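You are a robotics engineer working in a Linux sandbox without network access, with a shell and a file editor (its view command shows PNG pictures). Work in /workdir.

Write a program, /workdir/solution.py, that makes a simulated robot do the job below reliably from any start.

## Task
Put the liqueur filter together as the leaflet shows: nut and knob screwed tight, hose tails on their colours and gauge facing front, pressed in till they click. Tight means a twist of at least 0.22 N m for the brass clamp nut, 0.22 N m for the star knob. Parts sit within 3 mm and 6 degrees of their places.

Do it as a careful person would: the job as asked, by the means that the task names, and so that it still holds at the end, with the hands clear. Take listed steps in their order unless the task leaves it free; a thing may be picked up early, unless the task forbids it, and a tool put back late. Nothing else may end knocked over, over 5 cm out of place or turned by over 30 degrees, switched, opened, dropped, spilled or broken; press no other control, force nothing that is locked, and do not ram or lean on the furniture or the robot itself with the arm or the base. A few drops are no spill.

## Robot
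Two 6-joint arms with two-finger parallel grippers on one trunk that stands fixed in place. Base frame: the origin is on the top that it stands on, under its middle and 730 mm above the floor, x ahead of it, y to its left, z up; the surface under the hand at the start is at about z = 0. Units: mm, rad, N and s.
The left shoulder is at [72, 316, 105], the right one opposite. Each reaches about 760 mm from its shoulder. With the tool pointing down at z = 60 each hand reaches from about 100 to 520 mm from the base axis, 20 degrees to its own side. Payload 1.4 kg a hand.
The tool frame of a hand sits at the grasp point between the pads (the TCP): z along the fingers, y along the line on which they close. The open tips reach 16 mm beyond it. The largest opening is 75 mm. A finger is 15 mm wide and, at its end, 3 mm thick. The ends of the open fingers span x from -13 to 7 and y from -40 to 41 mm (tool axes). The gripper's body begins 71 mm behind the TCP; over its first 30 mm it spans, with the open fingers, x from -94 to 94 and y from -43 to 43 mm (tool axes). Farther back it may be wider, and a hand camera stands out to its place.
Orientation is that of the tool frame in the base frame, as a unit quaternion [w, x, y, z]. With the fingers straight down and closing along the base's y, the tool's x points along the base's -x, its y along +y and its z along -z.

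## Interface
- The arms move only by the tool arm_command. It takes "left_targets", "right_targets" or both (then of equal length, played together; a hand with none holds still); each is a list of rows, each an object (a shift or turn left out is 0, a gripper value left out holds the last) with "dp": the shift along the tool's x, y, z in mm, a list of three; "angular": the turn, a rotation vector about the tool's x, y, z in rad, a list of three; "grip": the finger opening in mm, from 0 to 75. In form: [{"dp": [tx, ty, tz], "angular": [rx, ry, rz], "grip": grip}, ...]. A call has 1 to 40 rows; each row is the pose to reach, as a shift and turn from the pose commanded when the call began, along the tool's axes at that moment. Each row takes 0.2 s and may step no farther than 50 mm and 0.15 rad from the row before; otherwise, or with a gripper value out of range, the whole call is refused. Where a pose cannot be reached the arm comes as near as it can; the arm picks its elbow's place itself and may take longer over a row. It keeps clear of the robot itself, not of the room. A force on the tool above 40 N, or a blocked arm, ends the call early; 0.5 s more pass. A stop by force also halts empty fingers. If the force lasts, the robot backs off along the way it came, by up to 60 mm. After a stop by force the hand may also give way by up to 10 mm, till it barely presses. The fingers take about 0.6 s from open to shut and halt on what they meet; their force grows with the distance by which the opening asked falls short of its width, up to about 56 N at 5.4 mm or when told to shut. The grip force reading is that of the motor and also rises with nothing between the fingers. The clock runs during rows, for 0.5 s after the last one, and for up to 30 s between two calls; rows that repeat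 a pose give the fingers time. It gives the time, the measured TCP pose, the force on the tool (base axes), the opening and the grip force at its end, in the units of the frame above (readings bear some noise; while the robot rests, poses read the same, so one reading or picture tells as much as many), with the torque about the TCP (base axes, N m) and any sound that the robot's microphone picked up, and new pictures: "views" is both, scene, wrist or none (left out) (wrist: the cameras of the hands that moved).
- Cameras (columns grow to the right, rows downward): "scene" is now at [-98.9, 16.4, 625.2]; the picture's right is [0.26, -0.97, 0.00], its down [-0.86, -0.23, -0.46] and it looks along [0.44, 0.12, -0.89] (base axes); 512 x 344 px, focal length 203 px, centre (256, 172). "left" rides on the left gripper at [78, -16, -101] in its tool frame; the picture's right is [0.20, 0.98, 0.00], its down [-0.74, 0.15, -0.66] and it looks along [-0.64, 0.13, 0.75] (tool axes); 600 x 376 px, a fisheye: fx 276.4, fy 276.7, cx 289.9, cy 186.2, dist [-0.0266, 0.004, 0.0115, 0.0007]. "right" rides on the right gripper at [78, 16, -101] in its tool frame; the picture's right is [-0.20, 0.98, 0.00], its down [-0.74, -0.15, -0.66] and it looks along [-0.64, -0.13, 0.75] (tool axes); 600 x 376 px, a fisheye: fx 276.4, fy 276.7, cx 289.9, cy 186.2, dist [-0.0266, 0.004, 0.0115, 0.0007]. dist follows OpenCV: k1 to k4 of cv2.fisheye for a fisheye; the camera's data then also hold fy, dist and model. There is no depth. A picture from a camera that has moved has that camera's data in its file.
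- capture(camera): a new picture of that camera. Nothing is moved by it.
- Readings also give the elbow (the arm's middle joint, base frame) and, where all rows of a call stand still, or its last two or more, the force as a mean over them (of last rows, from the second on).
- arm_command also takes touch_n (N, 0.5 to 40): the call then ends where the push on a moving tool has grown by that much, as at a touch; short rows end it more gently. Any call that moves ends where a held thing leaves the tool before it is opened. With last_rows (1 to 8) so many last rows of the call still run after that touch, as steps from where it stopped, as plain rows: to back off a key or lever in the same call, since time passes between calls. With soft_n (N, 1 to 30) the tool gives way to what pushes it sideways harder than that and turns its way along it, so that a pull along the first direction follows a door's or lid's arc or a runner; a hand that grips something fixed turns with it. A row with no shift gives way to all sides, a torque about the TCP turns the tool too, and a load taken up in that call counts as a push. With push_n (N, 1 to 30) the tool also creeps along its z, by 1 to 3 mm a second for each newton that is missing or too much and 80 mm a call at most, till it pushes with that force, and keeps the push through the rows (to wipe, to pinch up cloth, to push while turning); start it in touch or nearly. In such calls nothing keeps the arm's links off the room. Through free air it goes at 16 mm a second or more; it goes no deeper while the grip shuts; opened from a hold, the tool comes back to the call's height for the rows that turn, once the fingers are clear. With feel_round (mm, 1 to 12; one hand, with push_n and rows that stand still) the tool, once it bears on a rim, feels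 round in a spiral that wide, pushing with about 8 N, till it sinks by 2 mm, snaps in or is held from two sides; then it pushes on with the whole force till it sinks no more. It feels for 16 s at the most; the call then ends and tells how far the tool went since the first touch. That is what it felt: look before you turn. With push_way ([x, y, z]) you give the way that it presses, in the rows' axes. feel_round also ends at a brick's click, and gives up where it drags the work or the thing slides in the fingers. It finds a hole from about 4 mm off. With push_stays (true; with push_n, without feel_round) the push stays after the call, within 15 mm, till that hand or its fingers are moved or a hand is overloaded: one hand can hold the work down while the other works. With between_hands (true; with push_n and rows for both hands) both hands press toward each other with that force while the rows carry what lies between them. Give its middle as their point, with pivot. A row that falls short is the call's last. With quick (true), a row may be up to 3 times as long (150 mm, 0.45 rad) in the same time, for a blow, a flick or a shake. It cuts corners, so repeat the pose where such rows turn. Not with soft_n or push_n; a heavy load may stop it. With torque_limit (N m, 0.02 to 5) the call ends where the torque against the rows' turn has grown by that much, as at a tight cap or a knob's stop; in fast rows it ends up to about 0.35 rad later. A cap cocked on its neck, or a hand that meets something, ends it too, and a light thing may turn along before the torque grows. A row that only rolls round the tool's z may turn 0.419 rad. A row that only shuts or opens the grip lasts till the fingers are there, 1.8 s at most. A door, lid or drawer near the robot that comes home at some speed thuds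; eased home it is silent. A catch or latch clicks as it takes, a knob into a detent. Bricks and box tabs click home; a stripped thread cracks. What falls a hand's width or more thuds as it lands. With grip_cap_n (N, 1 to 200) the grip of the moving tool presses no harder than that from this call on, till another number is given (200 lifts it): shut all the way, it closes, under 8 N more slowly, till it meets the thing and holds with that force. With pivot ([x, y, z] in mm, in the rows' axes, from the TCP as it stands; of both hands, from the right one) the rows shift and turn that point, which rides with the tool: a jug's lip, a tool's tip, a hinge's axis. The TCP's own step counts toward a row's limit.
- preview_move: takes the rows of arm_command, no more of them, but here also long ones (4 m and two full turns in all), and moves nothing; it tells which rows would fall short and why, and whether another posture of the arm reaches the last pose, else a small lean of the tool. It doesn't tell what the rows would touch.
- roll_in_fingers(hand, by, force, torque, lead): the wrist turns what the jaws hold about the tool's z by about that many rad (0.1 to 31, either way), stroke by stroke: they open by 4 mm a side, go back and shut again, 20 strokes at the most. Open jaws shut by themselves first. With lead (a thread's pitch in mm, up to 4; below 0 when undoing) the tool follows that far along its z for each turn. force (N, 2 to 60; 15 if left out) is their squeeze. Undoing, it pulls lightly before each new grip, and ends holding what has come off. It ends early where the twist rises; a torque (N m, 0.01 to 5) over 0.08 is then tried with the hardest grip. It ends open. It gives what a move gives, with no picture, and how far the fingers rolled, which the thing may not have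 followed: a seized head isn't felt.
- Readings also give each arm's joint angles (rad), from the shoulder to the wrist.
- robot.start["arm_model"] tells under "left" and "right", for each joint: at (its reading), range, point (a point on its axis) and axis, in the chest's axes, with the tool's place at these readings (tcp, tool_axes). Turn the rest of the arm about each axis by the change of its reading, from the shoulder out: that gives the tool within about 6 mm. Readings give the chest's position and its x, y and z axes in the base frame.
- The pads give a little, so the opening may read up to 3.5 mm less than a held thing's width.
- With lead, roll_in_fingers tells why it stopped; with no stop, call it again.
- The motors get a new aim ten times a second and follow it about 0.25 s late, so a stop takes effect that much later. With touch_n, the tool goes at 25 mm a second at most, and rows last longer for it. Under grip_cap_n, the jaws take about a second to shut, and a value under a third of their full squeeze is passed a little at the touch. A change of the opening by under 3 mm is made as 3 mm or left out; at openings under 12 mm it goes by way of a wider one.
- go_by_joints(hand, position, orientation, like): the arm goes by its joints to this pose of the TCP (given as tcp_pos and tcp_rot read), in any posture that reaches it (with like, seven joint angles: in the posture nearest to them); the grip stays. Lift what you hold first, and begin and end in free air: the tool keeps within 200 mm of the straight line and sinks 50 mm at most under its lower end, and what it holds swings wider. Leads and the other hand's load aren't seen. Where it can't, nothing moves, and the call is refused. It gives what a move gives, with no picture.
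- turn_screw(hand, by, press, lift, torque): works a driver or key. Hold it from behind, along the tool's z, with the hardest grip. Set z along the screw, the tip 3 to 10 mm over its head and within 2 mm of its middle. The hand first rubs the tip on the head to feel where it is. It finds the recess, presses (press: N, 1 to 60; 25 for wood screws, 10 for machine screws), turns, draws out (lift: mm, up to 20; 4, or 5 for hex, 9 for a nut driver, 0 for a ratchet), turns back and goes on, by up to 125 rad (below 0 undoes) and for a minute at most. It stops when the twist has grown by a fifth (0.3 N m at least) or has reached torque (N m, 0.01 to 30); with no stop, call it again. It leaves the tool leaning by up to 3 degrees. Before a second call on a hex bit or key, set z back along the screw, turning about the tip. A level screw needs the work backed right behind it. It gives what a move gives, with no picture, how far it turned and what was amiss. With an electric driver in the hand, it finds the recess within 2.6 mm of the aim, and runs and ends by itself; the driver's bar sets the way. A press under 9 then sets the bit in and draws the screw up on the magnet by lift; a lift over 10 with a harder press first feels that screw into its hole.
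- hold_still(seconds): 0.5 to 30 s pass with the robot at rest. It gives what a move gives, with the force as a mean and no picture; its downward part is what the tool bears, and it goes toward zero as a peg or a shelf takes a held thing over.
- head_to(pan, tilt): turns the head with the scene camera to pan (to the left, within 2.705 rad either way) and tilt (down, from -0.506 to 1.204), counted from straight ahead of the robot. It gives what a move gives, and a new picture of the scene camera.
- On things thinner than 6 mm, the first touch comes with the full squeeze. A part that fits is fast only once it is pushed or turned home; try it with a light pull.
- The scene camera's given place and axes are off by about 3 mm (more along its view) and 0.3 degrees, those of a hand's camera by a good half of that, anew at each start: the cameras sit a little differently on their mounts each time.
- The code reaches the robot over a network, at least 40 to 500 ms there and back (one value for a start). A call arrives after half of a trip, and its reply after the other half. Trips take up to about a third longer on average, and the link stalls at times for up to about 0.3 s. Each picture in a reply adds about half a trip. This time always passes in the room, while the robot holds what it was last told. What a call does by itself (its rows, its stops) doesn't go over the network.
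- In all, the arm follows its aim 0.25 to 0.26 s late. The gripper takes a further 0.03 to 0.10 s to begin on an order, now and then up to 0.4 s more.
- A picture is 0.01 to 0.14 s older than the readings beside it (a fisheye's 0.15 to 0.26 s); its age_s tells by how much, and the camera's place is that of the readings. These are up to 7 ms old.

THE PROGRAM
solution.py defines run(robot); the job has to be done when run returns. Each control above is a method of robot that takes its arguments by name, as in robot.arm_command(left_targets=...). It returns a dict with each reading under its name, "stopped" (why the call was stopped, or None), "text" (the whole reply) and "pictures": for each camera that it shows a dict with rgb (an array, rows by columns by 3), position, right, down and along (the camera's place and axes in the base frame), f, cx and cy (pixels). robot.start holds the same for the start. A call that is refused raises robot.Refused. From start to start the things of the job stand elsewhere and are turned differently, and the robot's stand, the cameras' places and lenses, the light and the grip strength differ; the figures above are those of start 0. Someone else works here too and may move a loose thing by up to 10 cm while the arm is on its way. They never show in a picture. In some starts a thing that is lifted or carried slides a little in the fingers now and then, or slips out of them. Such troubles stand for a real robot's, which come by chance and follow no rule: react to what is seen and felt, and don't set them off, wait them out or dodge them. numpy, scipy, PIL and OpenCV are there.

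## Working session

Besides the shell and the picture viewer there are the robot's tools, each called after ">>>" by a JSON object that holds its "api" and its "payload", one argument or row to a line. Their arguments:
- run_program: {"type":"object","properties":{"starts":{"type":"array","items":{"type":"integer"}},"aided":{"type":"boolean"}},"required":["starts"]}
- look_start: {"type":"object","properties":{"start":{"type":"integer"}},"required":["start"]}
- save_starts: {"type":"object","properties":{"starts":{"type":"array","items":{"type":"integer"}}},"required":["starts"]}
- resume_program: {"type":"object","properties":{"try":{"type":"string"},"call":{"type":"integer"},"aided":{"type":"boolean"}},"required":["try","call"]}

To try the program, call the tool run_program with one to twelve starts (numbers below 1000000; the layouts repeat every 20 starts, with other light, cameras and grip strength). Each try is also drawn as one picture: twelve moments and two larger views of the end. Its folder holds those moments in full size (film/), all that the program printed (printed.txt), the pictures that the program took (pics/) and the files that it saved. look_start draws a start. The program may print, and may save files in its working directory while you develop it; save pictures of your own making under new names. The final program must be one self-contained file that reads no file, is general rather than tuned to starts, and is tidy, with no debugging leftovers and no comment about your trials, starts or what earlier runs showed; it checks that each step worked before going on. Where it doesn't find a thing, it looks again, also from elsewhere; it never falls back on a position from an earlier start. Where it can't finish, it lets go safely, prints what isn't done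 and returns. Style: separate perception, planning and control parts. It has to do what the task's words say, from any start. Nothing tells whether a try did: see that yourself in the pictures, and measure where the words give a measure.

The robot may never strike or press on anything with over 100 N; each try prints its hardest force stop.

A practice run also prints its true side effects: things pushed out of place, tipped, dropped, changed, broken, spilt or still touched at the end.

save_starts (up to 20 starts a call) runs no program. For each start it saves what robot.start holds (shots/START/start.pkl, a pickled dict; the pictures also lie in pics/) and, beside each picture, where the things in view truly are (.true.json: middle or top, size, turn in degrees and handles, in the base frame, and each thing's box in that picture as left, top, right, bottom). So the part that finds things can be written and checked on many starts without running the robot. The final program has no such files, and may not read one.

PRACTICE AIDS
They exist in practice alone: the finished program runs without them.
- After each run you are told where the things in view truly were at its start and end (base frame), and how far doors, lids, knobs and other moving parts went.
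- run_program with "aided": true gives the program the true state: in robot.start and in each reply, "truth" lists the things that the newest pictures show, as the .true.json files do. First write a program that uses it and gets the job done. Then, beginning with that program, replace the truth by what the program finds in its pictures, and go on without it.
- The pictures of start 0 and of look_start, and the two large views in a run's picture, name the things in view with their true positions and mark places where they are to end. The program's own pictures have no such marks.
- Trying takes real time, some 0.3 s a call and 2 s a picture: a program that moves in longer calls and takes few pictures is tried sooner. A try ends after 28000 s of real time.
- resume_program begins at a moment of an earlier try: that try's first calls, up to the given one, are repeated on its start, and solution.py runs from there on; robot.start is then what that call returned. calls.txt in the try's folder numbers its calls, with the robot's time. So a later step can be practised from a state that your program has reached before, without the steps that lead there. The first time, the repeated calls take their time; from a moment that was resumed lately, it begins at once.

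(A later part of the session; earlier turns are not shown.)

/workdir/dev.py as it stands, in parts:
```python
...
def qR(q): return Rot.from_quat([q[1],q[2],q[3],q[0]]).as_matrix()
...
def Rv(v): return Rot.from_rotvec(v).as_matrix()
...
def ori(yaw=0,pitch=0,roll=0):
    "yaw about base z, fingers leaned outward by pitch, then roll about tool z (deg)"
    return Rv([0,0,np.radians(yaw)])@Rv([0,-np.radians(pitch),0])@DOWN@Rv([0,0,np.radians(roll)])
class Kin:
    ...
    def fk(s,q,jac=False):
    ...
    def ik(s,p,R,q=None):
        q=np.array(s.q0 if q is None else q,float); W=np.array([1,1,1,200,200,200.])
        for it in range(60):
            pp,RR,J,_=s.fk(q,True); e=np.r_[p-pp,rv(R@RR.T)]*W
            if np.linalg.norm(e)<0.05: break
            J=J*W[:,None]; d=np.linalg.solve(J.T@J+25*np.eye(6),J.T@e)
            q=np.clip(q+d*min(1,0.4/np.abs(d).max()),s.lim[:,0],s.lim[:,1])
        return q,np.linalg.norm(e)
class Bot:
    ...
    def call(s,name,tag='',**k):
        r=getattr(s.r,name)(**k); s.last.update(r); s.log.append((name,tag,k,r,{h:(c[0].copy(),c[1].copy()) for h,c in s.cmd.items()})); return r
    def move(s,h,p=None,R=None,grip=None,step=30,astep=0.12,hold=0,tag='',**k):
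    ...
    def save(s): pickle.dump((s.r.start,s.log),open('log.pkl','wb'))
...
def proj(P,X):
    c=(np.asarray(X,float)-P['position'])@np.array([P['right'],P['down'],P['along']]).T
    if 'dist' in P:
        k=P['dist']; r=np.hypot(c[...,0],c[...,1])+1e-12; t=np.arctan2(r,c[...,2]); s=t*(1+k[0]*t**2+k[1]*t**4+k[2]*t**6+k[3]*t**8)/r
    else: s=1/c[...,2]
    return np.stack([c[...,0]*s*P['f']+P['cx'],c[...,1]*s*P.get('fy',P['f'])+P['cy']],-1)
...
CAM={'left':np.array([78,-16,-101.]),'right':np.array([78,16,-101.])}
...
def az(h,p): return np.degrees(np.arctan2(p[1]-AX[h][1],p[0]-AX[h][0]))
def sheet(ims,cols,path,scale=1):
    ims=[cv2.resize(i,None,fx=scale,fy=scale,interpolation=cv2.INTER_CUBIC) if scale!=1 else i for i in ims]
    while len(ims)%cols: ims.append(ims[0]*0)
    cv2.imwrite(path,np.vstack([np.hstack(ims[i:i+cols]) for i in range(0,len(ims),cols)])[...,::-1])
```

View /workdir/v/a.png

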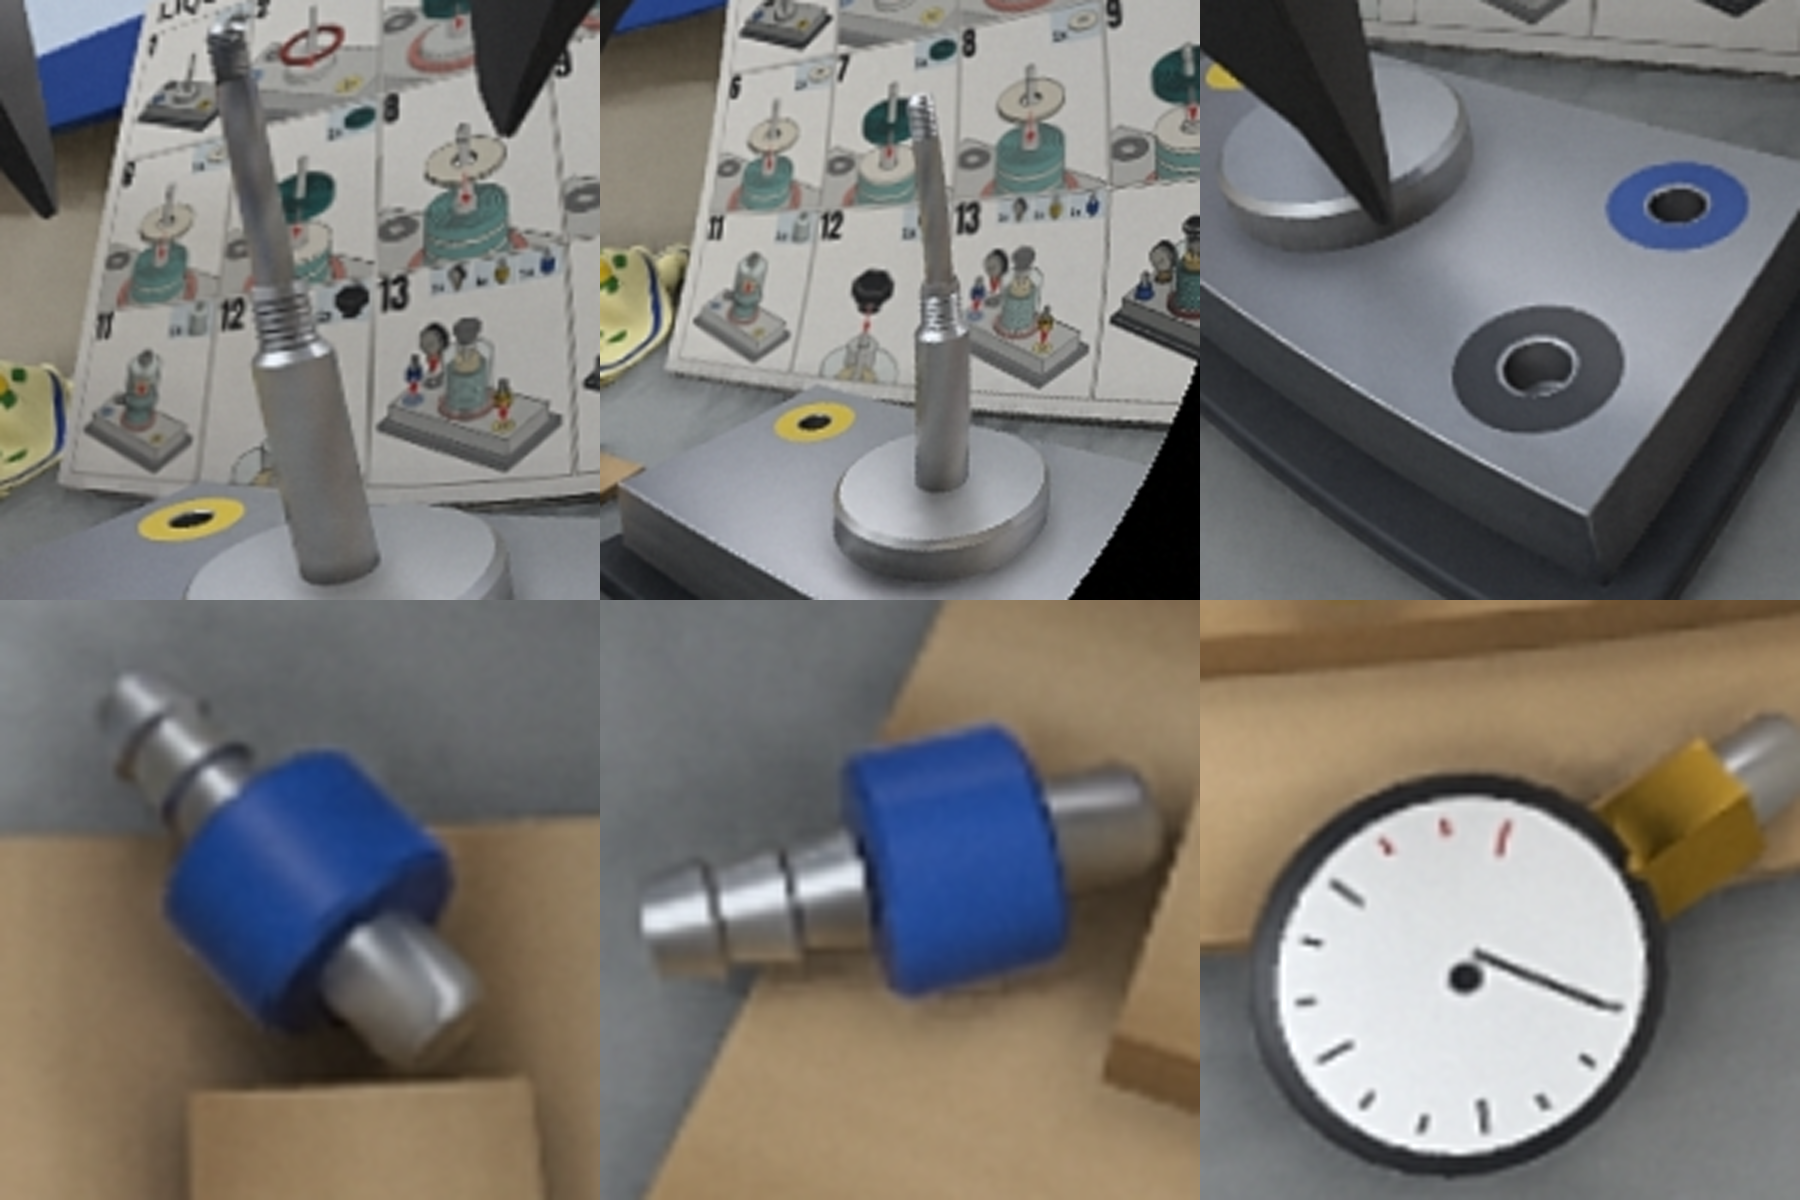

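```bash
cd /workdir; cat > solution.py <<'E'
import sys; sys.path.insert(0,"/workdir")
from dev import *
def run(robot):
    b=Bot(robot); b.verbose=True
    go=b.go
    go('right',[330,-250,170],20)
    go('right',[340,-70,130],50,views='wrist')
    go('right',[360,-45,90],50,views='wrist')
    go('right',[407,-4,85],50,views='wrist')
    b.move('right',grip=0,hold=4,views='wrist',tag='close')
    R=b.cmd['right'][1]
    for k in range(1,6):
        b.move('right',[407-20*k,-4-15*k*0,85],step=5,tag='drag')
    b.call('capture',camera='scene')
    b.move('right',[307,-4,105],step=3,hold=3,tag='lift',views='both')
    b.move('right',[307,-4,85],step=3,hold=3,tag='lower')
    b.move('right',grip=75,hold=4,views='both')
    go('right',[270,-50,130],50,views='both')
    b.save()
E
```

```text
(no output)
```

>>> {"api": "run_program", "payload": {
  "starts": [5],
  "aided": true
}}

```text
start 5: the program ran to its end; ended at 28 s after 15 calls; force stops 0; side effects: none; picture: runs/007_start5/film.png
truly, at the start (base frame, mm): filter base middle [407.0, -4.0, 81.0], turned 78.0 degrees; drain disc middle [401.0, 379.0, 13.0], turned 90.0 degrees; filter pad middle [326.0, 379.0, 18.0], turned 90.0 degrees; drain disc middle [401.0, 289.0, 13.0], turned 90.0 degrees; filter pad middle [326.0, 289.0, 18.0], turned 90.0 degrees; drain disc middle [412.0, 208.0, 13.0], turned -55.0 degrees; filter pad middle [326.0, 199.0, 18.0], turned 90.0 degrees; drain disc middle [213.0, 402.0, 12.0], turned -79.0 degrees; bowl seal middle [392.0, -238.0, 19.0], turned 86.0 degrees; filter bowl middle [446.0, -406.0, 60.0], turned -98.0 degrees; brass clamp nut middle [251.0, 289.0, 15.0], turned 90.0 degrees; star knob middle [244.0, 167.0, 21.0], turned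 161.0 degrees; blue hose tail middle [274.0, -173.0, 20.0], turned 33.0 degrees; yellow hose tail middle [272.0, -292.0, 33.0], turned -94.0 degrees; pressure gauge middle [219.0, -306.0, 17.0], turned 22.0 degrees; bowl board middle [357.0, -298.0, 10.0], turned -94.0 degrees
truly, at the end (base frame, mm): filter base middle [340.0, -21.0, 81.0], turned 73.0 degrees; drain disc middle [401.0, 379.0, 13.0], turned 90.0 degrees; filter pad middle [326.0, 379.0, 18.0], turned 90.0 degrees; drain disc middle [401.0, 289.0, 13.0], turned 90.0 degrees; filter pad middle [326.0, 289.0, 18.0], turned 90.0 degrees; drain disc middle [412.0, 208.0, 13.0], turned -55.0 degrees; filter pad middle [326.0, 199.0, 18.0], turned 90.0 degrees; drain disc middle [213.0, 402.0, 12.0], turned -79.0 degrees; bowl seal middle [392.0, -238.0, 19.0], turned 86.0 degrees; filter bowl middle [446.0, -406.0, 60.0], turned -98.0 degrees; brass clamp nut middle [251.0, 289.0, 15.0], turned 90.0 degrees; star knob middle [244.0, 167.0, 21.0], turned 161.0 degrees; blue hose tail middle [274.0, -173.0, 20.0], turned 33.0 degrees; yellow hose tail middle [272.0, -292.0, 33.0], turned -94.0 degrees; pressure gauge middle [219.0, -306.0, 17.0], turned 22.0 degrees; disc board middle [326.0, 289.0, 11.0], turned -90.0 degrees
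 t=1.5 right cmd [ 330. -250.  170.] err [ 1.7 -0.3 -1.1] rot [ 0.08  0.7  -0.1 ] F [2.2, -0.4, 1.4] g 75.0 
 t=3.7 right cmd [340. -70. 130.] err [ 0.9 -0.1  4.5] rot [ 0.55  0.06 -0.19] F [-0.3, -1.1, 2.7] g 75.0 
 t=5.1 right cmd [360. -45.  90.] err [1.7 0.3 5.7] rot [ 0.38  0.01 -0.2 ] F [0.3, -0.6, 0.3] g 75.0 
 t=6.7 right cmd [407.  -4.  85.] err [-2.3 -4.7 -3.3] rot [-0.41  0.81 -0.39] F [-2.7, -1.8, -1.3] g 75.0 
close t=9.0 right cmd [407.  -4.  85.] err [ 0.  -3.1 -1.9] rot [-0.92 -0.3   0.14] F [-2.1, 0.6, 0.0] g 15.6 
drag t=10.8 right cmd [387.  -4.  85.] err [17.7 -1.1 -1.6] rot [-0.02 -1.84 -1.7 ] F [10.1, 5.2, 0.2] g 15.6 
drag t=12.4 right cmd [367.  -4.  85.] err [31.5 -2.7 -1.1] rot [ 0.83 -3.63 -4.67] F [14.9, 6.7, -1.1] g 15.3 
drag t=14.0 right cmd [347.  -4.  85.] err [35.3 -7.7 -0.9] rot [ 0.83 -3.76 -6.3 ] F [17.2, 4.8, -0.5] g 15.3 
drag t=15.6 right cmd [327.  -4.  85.] err [ 36.  -12.9  -0.6] rot [ 0.7  -3.55 -8.17] F [16.6, 2.4, -0.4] g 15.3 
drag t=17.2 right cmd [307.  -4.  85.] err [ 38.2 -16.4  -0.3] rot [ 0.46 -3.44 -9.71] F [16.8, 1.4, -0.9] g 15.3 
lift t=20.5 right cmd [307.  -4. 105.] err [ 26.4 -19.1 -19.1] rot [-1.19 -1.14 -8.92] F [13.4, 0.8, -4.8] g 15.3 
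lower t=23.7 right cmd [307.  -4.  85.] err [ 26.5 -19.    0.2] rot [-0.89 -1.63 -8.59] F [9.8, -1.8, 0.0] g 15.3 
 t=25.9 right cmd [307.  -4.  85.] err [ 4.5 -2.5 -2. ] rot [-0.61 -0.2  -1.44] F [1.1, 0.6, -0.3] g 75.0 
 t=27.6 right cmd [270. -50. 130.] err [1.5 3.7 1.5] rot [ 0.12 -0.42 -0.29] F [1.8, 2.3, 1.5] g 75.0
```

```bash
cd /workdir; python3 - <<'E'
import sys,json; sys.path.insert(0,'/workdir')
from dev import *
from scipy.optimize import least_squares
# port centres from the scene pictures
obs={'b':[],'y':[]}
for i in range(20):
    d=pickle.load(open(f'shots/{i}/start.pkl','rb')); P=d['pictures']['scene']
    t=[t for t in json.load(open(f'shots/{i}/pics/000_scene.true.json'))['things'] if t['name']=='filter base'][0]
    R=Rv([0,0,np.radians(t['yaw'])]); c=np.array([*t['centre'][:2],0])
    lab=cv2.cvtColor(P['rgb'],cv2.COLOR_RGB2LAB).astype(float)
    for k,g,s in(('b',[-80,-27,42],-1),('y',[80,-27,42],1)):
        uv=proj(P,c+R@g); u,v=uv.round().astype(int)
        w=s*(lab[v-9:v+10,u-9:u+10,2]-128); w=np.clip(w-0.5*w.max(),0,None)
        yy,xx=np.mgrid[v-9:v+10,u-9:u+10]
        obs[k].append((P,R,c,np.array([(w*xx).sum(),(w*yy).sum()])/w.sum()))
for k in obs:
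    f=lambda x:np.concatenate([proj(P,c+R@x)-uv for P,R,c,uv in obs[k]])
    r=least_squares(f,[0,0,40],loss='soft_l1'); print(k,r.x,r.fun.std())
# joint stiffness from the drag
st,log=pickle.load(open('runs/007_start5/log.pkl','rb'))
K=Kin(st['arm_model']['right'],np.array(st['chest position'])); k=[0,1,3,4,5,6]
for l in log:
    if l[1] in('drag','lift','lower'):
        q=np.array(l[3]['right_joint angles'])[k]; qc,_=K.ik(*l[4]['right'],q); p,R,J,_=K.fk(q,True)
        tau=J[:3].T@np.array(l[3]['right_ft_force'])/1000+J[3:].T@np.array(l[3]['right_wrist_torque'])
        print(l[1],(q-qc)*1000,tau,tau/(q-qc))
E
```

```text
b [-80.35 -23.43  43.16] 0.6990940996033744
y [ 79.11 -23.46  43.07] 0.8828892871702979
drag [-20.19  37.05 -20.69 -41.6   21.21 -10.42] [-1.1  -0.22 -3.09 -1.96  0.38 -0.2 ] [ 54.59  -6.03 149.21  47.21  17.68  19.47]
drag [-33.58  58.89 -18.71 -95.62  56.53   2.92] [-2.05  0.42 -3.66 -2.3   0.45  0.01] [ 61.04   7.19 195.79  24.05   7.99   1.77]
drag [-45.71  56.25 -12.82 -99.14  72.04  10.73] [-3.44 -0.13 -4.23 -2.71  0.94  0.06] [ 75.33  -2.27 330.28  27.29  13.03   6.02]
drag [-52.87  47.85  -9.94 -83.26  94.55  27.71] [-4.04 -0.28 -3.72 -2.45  1.14  0.18] [ 76.47  -5.87 373.58  29.48  12.04   6.51]
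drag [-60.39  46.28  -9.92 -71.07 109.9   37.49] [-4.33  0.07 -3.05 -2.04  1.08  0.31] [ 71.73   1.55 307.5   28.7    9.8    8.17]
lift [-48.37  55.08  28.37 -67.16  96.91  49.5 ] [-3.87  1.31 -1.02 -1.29  1.1   0.5 ] [ 80.11  23.82 -35.85  19.24  11.36  10.2 ]
lower [-46.37  22.29 -14.89  -4.12  96.91  44.5 ] [-3.49 -0.31 -1.57 -1.11  1.1   0.38] [ 75.3  -13.79 105.52 269.75  11.34   8.61]
```

```bash
cd /workdir; cat > solution.py <<'E'
import sys; sys.path.insert(0,"/workdir")
from dev import *
def run(robot):
    b=Bot(robot)
    go=b.go
    base=[t for t in robot.start['truth'] if t['name']=='filter base'][0]
    c=np.array(base['centre'][:2]); rng=np.random.default_rng(1)
    for h,sg in(('left',1),('right',-1)):
        go(h,[330,sg*300,180],20)
        go(h,[400,sg*300,330],75)
        for g in (75,58,37,20,0,75):
            b.move(h,grip=g,hold=2,views='wrist',tag='fing')
        go(h,[330,sg*300,200],25)
        n=0
        for it in range(400):
            pitch=rng.uniform(5,45); roll=rng.uniform(-70,70); p=np.r_[c+rng.uniform(-110,70,2),rng.uniform(188,230)]
            R=ori(az(h,p),pitch,0)@Rv([rng.uniform(-.3,.3),0,0])@Rv([0,0,np.radians(roll)])
            q,e=b.kin[h].ik(p,R)
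            if e>0.3 or q[3]>1.48 or p[0]>400 or q[1]<-0.3: continue
            P=dict(robot.start['pictures'][h]); R0=qR(robot.start[h+'_tcp_rot']); M=R@R0.T
            P['position']=p+R@CAM[h]
            for k in('right','down','along'): P[k]=M@P[k]
            uv=proj(P,[*c,43])
            if not(120<uv[0]<480 and 25<uv[1]<130) or P['position'][2]<200: continue
            b.move(h,p,R,views='wrist',hold=1,tag='cal'); n+=1
            if n==14: break
        go(h,[330,sg*300,200],25)
    b.save()
E
```

```text
(no output)
```

>>> {"api": "run_program", "payload": {
  "starts": [14,9,25],
  "aided": true
}}

```text
start 14: the program ran to its end; ended at 106 s after 48 calls; force stops 0; side effects: none; picture: runs/008_start14/film.png
truly, at the start (base frame, mm): filter base middle [360.0, -14.0, 81.0], turned -87.0 degrees; drain disc middle [436.0, 375.0, 13.0], turned 3.0 degrees; filter pad middle [337.0, 372.0, 18.0], turned 92.0 degrees; drain disc middle [415.0, 285.0, 13.0], turned 92.0 degrees; filter pad middle [341.0, 282.0, 18.0], turned 92.0 degrees; drain disc middle [429.0, 202.0, 13.0], turned 86.0 degrees; filter pad middle [344.0, 192.0, 18.0], turned 92.0 degrees; drain disc middle [241.0, 418.0, 12.0], turned -150.0 degrees; bowl seal middle [378.0, -223.0, 19.0], turned 89.0 degrees; filter bowl middle [440.0, -402.0, 60.0], turned -37.0 degrees; brass clamp nut middle [266.0, 279.0, 15.0], turned 92.0 degrees; star knob middle [274.0, 203.0, 21.0], turned 86.0 degrees; blue hose tail middle [263.0, -214.0, 33.0], turned -91.0 degrees; yellow hose tail middle [262.0, -284.0, 33.0], turned -91.0 degrees; pressure gauge middle [261.0, -354.0, 44.0], turned -91.0 degrees; disc board middle [341.0, 282.0, 11.0], turned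 -88.0 degrees
truly, at the end (base frame, mm): filter base middle [360.0, -14.0, 81.0], turned -87.0 degrees; drain disc middle [436.0, 375.0, 13.0], turned 3.0 degrees; filter pad middle [337.0, 372.0, 18.0], turned 92.0 degrees; drain disc middle [415.0, 285.0, 13.0], turned 92.0 degrees; filter pad middle [341.0, 282.0, 18.0], turned 92.0 degrees; drain disc middle [429.0, 202.0, 13.0], turned 86.0 degrees; filter pad middle [344.0, 192.0, 18.0], turned 92.0 degrees; drain disc middle [241.0, 418.0, 12.0], turned -150.0 degrees; bowl seal middle [378.0, -223.0, 19.0], turned 89.0 degrees; filter bowl middle [440.0, -402.0, 60.0], turned -37.0 degrees; brass clamp nut middle [266.0, 279.0, 15.0], turned 92.0 degrees; star knob middle [274.0, 203.0, 21.0], turned 86.0 degrees; blue hose tail middle [263.0, -214.0, 33.0], turned -91.0 degrees; yellow hose tail middle [262.0, -284.0, 33.0], turned -91.0 degrees; pressure gauge middle [261.0, -354.0, 44.0], turned -91.0 degrees; bowl board middle [347.0, -285.0, 10.0], turned -91.0 degrees
   RESYNC ['row 5 (row 5: joint 4 at its end (1 is at the shoulder); short by 2.0 mm and 0.052 rad)']

start 9: the program ran to its end; ended at 125 s after 48 calls; force stops 0; side effects: none; picture: runs/008_start9/film.png
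truly, at the start (base frame, mm): filter base middle [351.0, -2.0, 81.0], turned -88.0 degrees; drain disc middle [412.0, 420.0, 13.0], turned -80.0 degrees; filter pad middle [313.0, 381.0, 18.0], turned 90.0 degrees; drain disc middle [406.0, 334.0, 13.0], turned 68.0 degrees; filter pad middle [313.0, 291.0, 18.0], turned 90.0 degrees; drain disc middle [389.0, 201.0, 13.0], turned 90.0 degrees; filter pad middle [314.0, 201.0, 18.0], turned 90.0 degrees; drain disc middle [112.0, 418.0, 5.0], turned -10.0 degrees; bowl seal middle [383.0, -219.0, 19.0], turned 90.0 degrees; filter bowl middle [454.0, -325.0, 60.0], turned 15.0 degrees; brass clamp nut middle [223.0, 269.0, 15.0], turned 76.0 degrees; star knob middle [239.0, 201.0, 21.0], turned 90.0 degrees; blue hose tail middle [268.0, -211.0, 33.0], turned -90.0 degrees; yellow hose tail middle [239.0, -297.0, 20.0], turned 92.0 degrees; pressure gauge middle [268.0, -351.0, 44.0], turned -90.0 degrees; bowl board middle [353.0, -281.0, 10.0], turned -90.0 degrees
truly, at the end (base frame, mm): filter base middle [351.0, -2.0, 81.0], turned -88.0 degrees; drain disc middle [412.0, 420.0, 13.0], turned -80.0 degrees; filter pad middle [313.0, 381.0, 18.0], turned 90.0 degrees; drain disc middle [406.0, 334.0, 13.0], turned 68.0 degrees; filter pad middle [313.0, 291.0, 18.0], turned 90.0 degrees; drain disc middle [389.0, 201.0, 13.0], turned 90.0 degrees; filter pad middle [314.0, 201.0, 18.0], turned 90.0 degrees; bowl seal middle [383.0, -219.0, 19.0], turned 90.0 degrees; filter bowl middle [454.0, -325.0, 60.0], turned 15.0 degrees; brass clamp nut middle [223.0, 269.0, 15.0], turned 76.0 degrees; star knob middle [239.0, 201.0, 21.0], turned 90.0 degrees; blue hose tail middle [268.0, -211.0, 33.0],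 turned -90.0 degrees; yellow hose tail middle [239.0, -297.0, 20.0], turned 92.0 degrees; pressure gauge middle [268.0, -351.0, 44.0], turned -90.0 degrees; bowl board middle [353.0, -281.0, 10.0], turned -90.0 degrees; disc board middle [313.0, 291.0, 11.0], turned -90.0 degrees
   RESYNC ['row 5 (row 5: joint 4 at its end (1 is at the shoulder); short by 2.0 mm and 0.052 rad)']

start 25: the program ran to its end; ended at 117 s after 48 calls; force stops 0; side effects: none; picture: runs/008_start25/film.png
truly, at the start (base frame, mm): filter base middle [407.0, -4.0, 81.0], turned 78.0 degrees; drain disc middle [401.0, 379.0, 13.0], turned 90.0 degrees; filter pad middle [326.0, 379.0, 18.0], turned 90.0 degrees; drain disc middle [401.0, 289.0, 13.0], turned 90.0 degrees; filter pad middle [326.0, 289.0, 18.0], turned 90.0 degrees; drain disc middle [412.0, 208.0, 13.0], turned -55.0 degrees; filter pad middle [326.0, 199.0, 18.0], turned 90.0 degrees; drain disc middle [213.0, 402.0, 12.0], turned -79.0 degrees; bowl seal middle [392.0, -238.0, 19.0], turned 86.0 degrees; filter bowl middle [446.0, -406.0, 60.0], turned -98.0 degrees; brass clamp nut middle [251.0, 289.0, 15.0], turned 90.0 degrees; star knob middle [244.0, 167.0, 21.0], turned 161.0 degrees; blue hose tail middle [274.0, -173.0, 20.0], turned 33.0 degrees; yellow hose tail middle [272.0, -292.0, 33.0], turned -94.0 degrees; pressure gauge middle [219.0, -306.0, 17.0], turned 22.0 degrees; bowl board middle [357.0, -298.0, 10.0], turned -94.0 degrees
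truly, at the end (base frame, mm): filter base middle [407.0, -4.0, 81.0], turned 78.0 degrees; drain disc middle [401.0, 379.0, 13.0], turned 90.0 degrees; filter pad middle [326.0, 379.0, 18.0], turned 90.0 degrees; drain disc middle [401.0, 289.0, 13.0], turned 90.0 degrees; filter pad middle [326.0, 289.0, 18.0], turned 90.0 degrees; drain disc middle [412.0, 208.0, 13.0], turned -55.0 degrees; filter pad middle [326.0, 199.0, 18.0], turned 90.0 degrees; drain disc middle [213.0, 402.0, 12.0], turned -79.0 degrees; bowl seal middle [392.0, -238.0, 19.0], turned 86.0 degrees; filter bowl middle [446.0, -406.0, 60.0], turned -98.0 degrees; brass clamp nut middle [251.0, 289.0, 15.0], turned 90.0 degrees; star knob middle [244.0, 167.0, 21.0], turned 161.0 degrees; blue hose tail middle [274.0, -173.0, 20.0], turned 33.0 degrees; yellow hose tail middle [272.0, -292.0, 33.0], turned -94.0 degrees; pressure gauge middle [219.0, -306.0, 17.0], turned 22.0 degrees; bowl board middle [357.0, -298.0, 10.0], turned -94.0 degrees
```

```bash
cd /workdir; python3 - <<'E'
import sys; sys.path.insert(0,'/workdir')
from dev import *
st,log=pickle.load(open('runs/008_start14/log.pkl','rb'))
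L=[l for l in log if l[1]=='fing']
print([(l[3]['left_grip_width'],l[3]['right_grip_width']) for l in L])
def im(l):
    m=list(l[3]['pictures'].values())[0]['rgb']; m=(255*(m/255.)**0.55).astype(np.uint8)
    m=cv2.resize(m[110:376,80:520],None,fx=2,fy=2,interpolation=cv2.INTER_CUBIC)
    for x in range(100,520,50): cv2.putText(m,str(x),((x-80)*2,12),0,.4,(255,0,0)); m[:20,(x-80)*2]=(255,0,0)
    for y in range(150,376,50): cv2.putText(m,str(y),(0,(y-110)*2),0,.4,(255,0,0)); m[(y-110)*2,:20]=(255,0,0)
    return m
sheet([im(L[i]) for i in (0,6,2,8,4,10)],2,'v/a.png')
E
```

```text
[(74.9, 74.9), (58.1, 74.9), (37.1, 74.9), (19.9, 74.9), (0.0, 74.9), (74.9, 74.9), (74.9, 74.9), (74.9, 58.1), (74.9, 37.1), (74.9, 19.9), (74.9, 0.0), (74.9, 74.9)]
```

View /workdir/v/a.png

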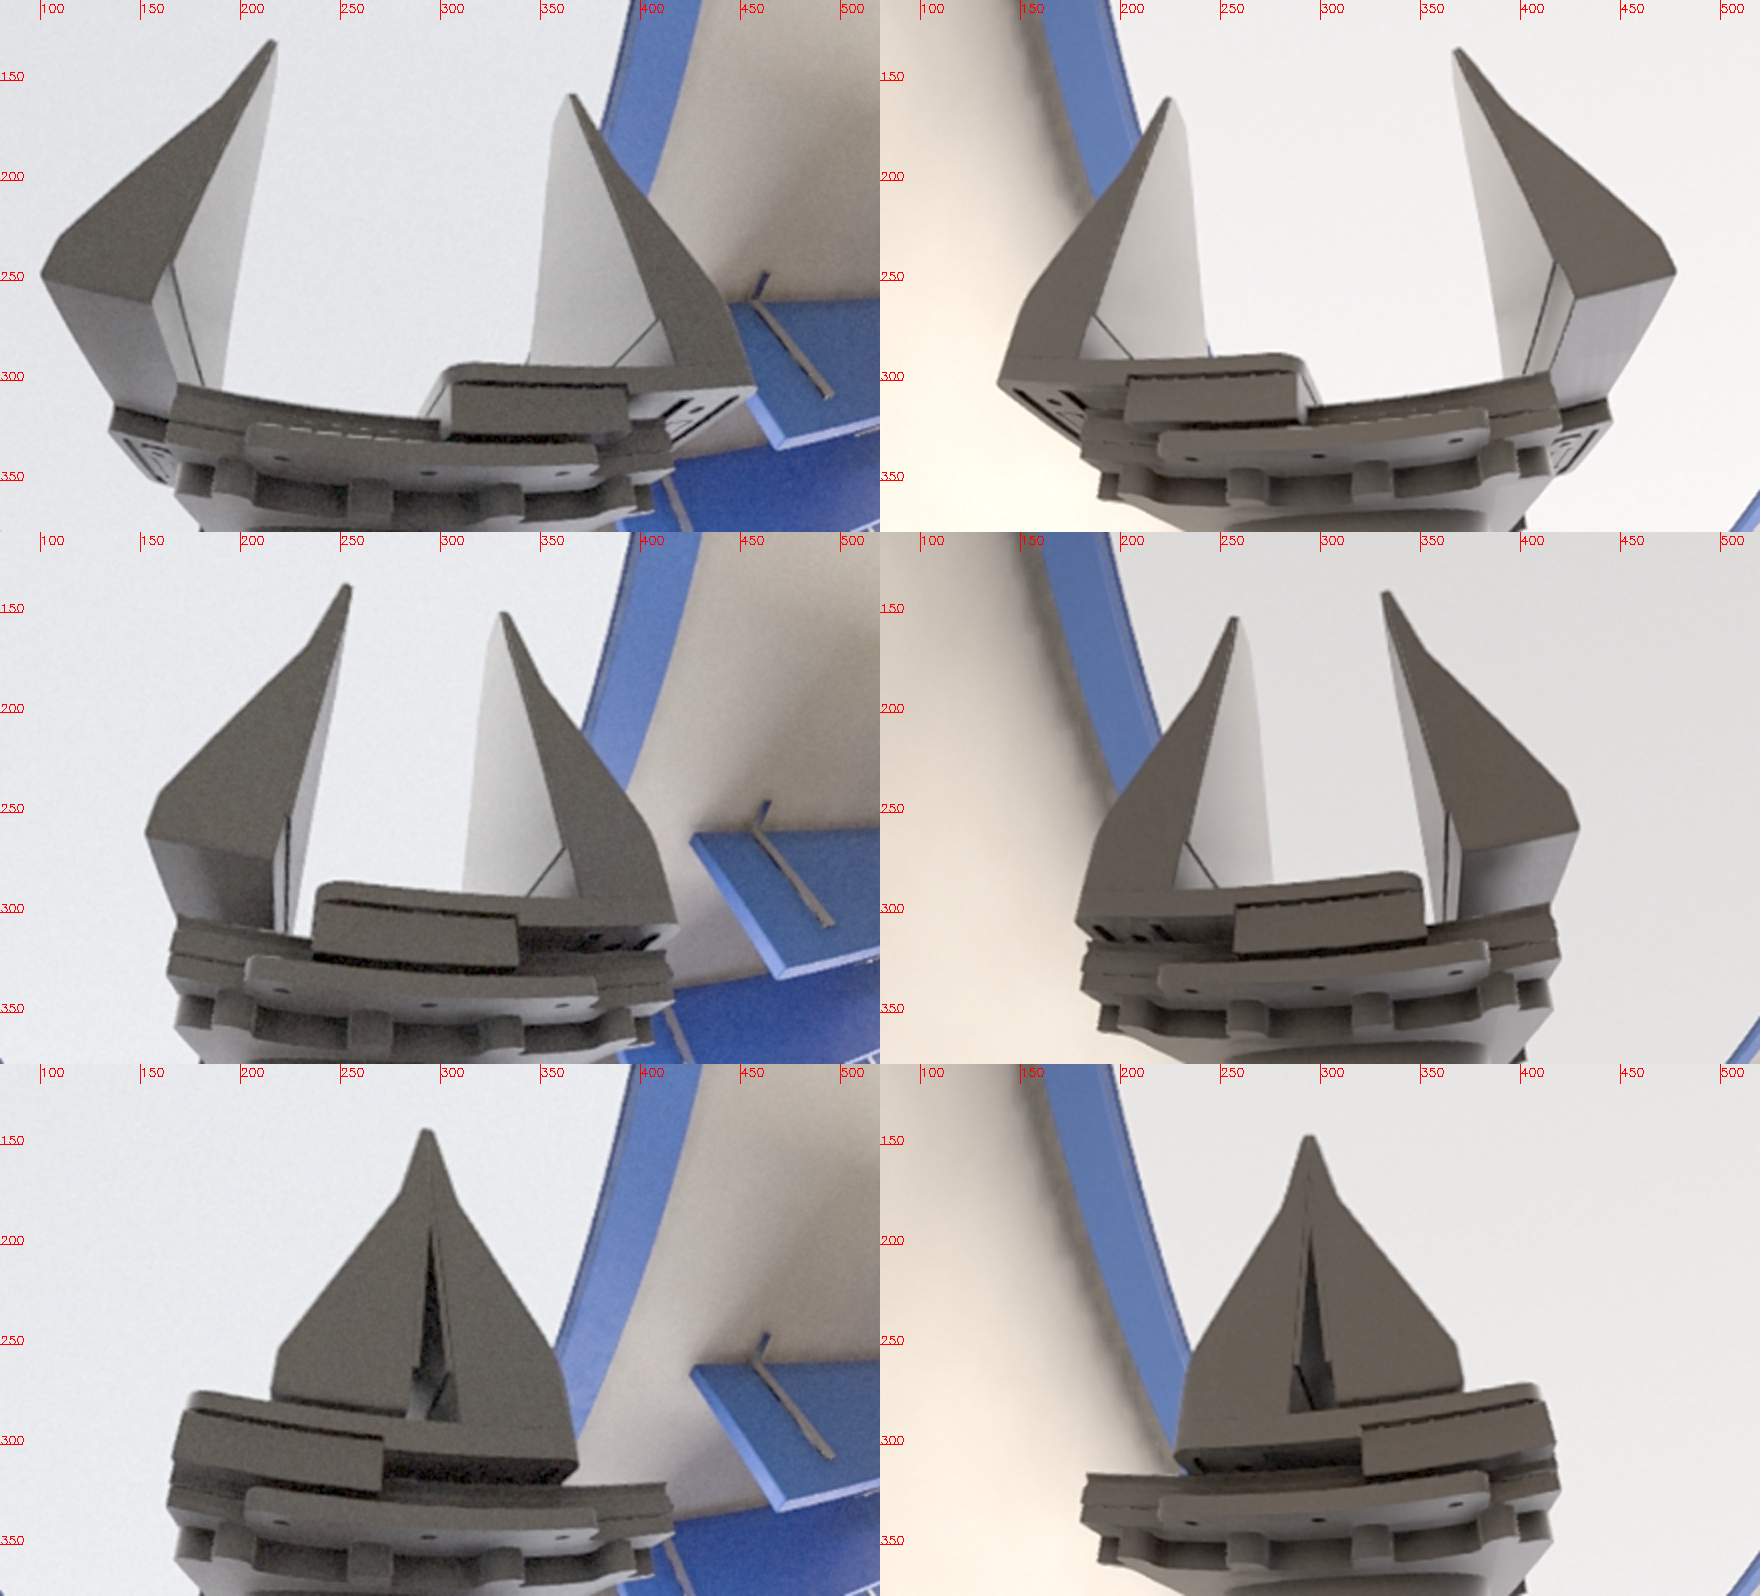

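```bash
cd /workdir; python3 - <<'E'
import sys; sys.path.insert(0,'/workdir')
from dev import *
from scipy.optimize import least_squares
st,log=pickle.load(open('runs/008_start14/log.pkl','rb'))
L=[l for l in log if l[1]=='fing']
def toolcam(r,h):
    P=dict(r['pictures'][h]); R=qR(r[h+'_tcp_rot']); p=np.array(r[h+'_tcp_pos'])
    P['position']=R.T@(P['position']-p)
    for k in('right','down','along'): P[k]=R.T@P[k]
    return P
for s in (14,9,25):
    _,lg=pickle.load(open(f'runs/008_start{s}/log.pkl','rb'))
    for h in('left','right'):
        A=np.array([np.r_[P['position'],P['along']*100,P['right']*100] for l in lg if h in l[3]['pictures'] for P in [toolcam(l[3],h)]]); print(s,h,A.mean(0),A.std(0).max(),[l[3]['pictures'][h]['f'] for l in lg if h in l[3]['pictures']][0])
P=toolcam(L[0][3],'left')
W=[74.9,37.1,0]
F={'A tip':(-1,[(272,41),(347,53),(424,66)]),'A kink':(-1,[(220,98),(308,115),(400,129)]),'A shoulder':(-1,[(60,235),(160,261),(280,284)]),'A corner':(-1,[(41,273),(146,301),(271,331)]),'A inner':(-1,[(151,303),(273,326)]),'A innerbase':(-1,[(176,374),(273,396)]),'A outerbase':(-1,[(113,402),(178,380)]),
'B tip':(1,[(573,94),(505,80),(430,66)]),'B kink':(1,[(612,165),(545,152),(458,137)]),'B shoulder':(1,[(722,290),(650,292),(558,285)]),'B corner':(1,[(757,385),(678,390),(578,405)]),'B inner':(1,[(677,365),(581,365),(461,356)]),'B fartip':(1,[(555,118),(487,110)]),'B farbase':(1,[(530,355),(463,360)]),'B slide':(1,[(450,365),(322,350),(192,330)])}
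for k,(sg,px) in F.items():
    uv=np.array(px)/2+[80,110]-0.25
    r=least_squares(lambda x:np.concatenate([proj(P,x+[0,sg*w/2,0])-u for w,u in zip(W,uv)]),np.array([0.,0,-20])); print(k,r.x,r.fun.std())
E
```

```text
14 left [  78.13  -15.78 -100.61  -64.21   13.24   75.51   20.3    97.92    0.1 ] 0.17713866044709964 276.4
14 right [  78.45   15.59 -100.78  -64.17  -13.37   75.52  -20.39   97.9     0.01] 0.2325323105690179 276.4
9 left [  77.97  -15.84 -100.69  -64.16   13.28   75.55   20.3    97.92    0.02] 0.2252355328412022 276.4
9 right [  78.56   15.48 -100.85  -64.28  -13.27   75.45  -20.31   97.92   -0.08] 0.14969701258297172 276.4
25 left [  78.25  -15.92 -100.48  -64.42   13.29   75.32   20.19   97.94   -0.01] 0.16652894654152475 276.4
25 right [  78.53   15.53 -100.86  -64.42  -13.4    75.3   -20.37   97.9    -0.01] 0.12088553095969666 276.4
A tip [ 8.82 -0.78 13.59] 0.24760142407087193
A kink [  9.56  -5.95 -13.09] 0.5504788441192797
A shoulder [  9.81 -22.94 -54.12] 0.7492413328897599
A corner [  9.83 -22.92 -61.95] 1.0723014638696642
A inner [  7.4   -4.35 -60.4 ] 0.14548897454609966
A innerbase [-18.85  -4.76 -60.27] 0.5631578496385264
A outerbase [-82.26 -39.72 -41.57] 6.536271863822058
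B tip [ 9.66  0.72 12.56] 0.2536977404565871
B kink [ 6.8   7.47 -9.58] 1.1357979824898714
B shoulder [  8.43  22.81 -46.7 ] 1.0370261680278825
B corner [  9.47  22.11 -68.89] 1.892164844391231
B inner [ 10.47   4.14 -63.54] 0.690440999671405
B fartip [-0.6  -0.49 14.2 ] 0.7866526053558924
B farbase [-47.88   3.27 -30.85] 1.617471073780964
B slide [  7.85 -34.21 -63.49] 0.5789321566642581
```

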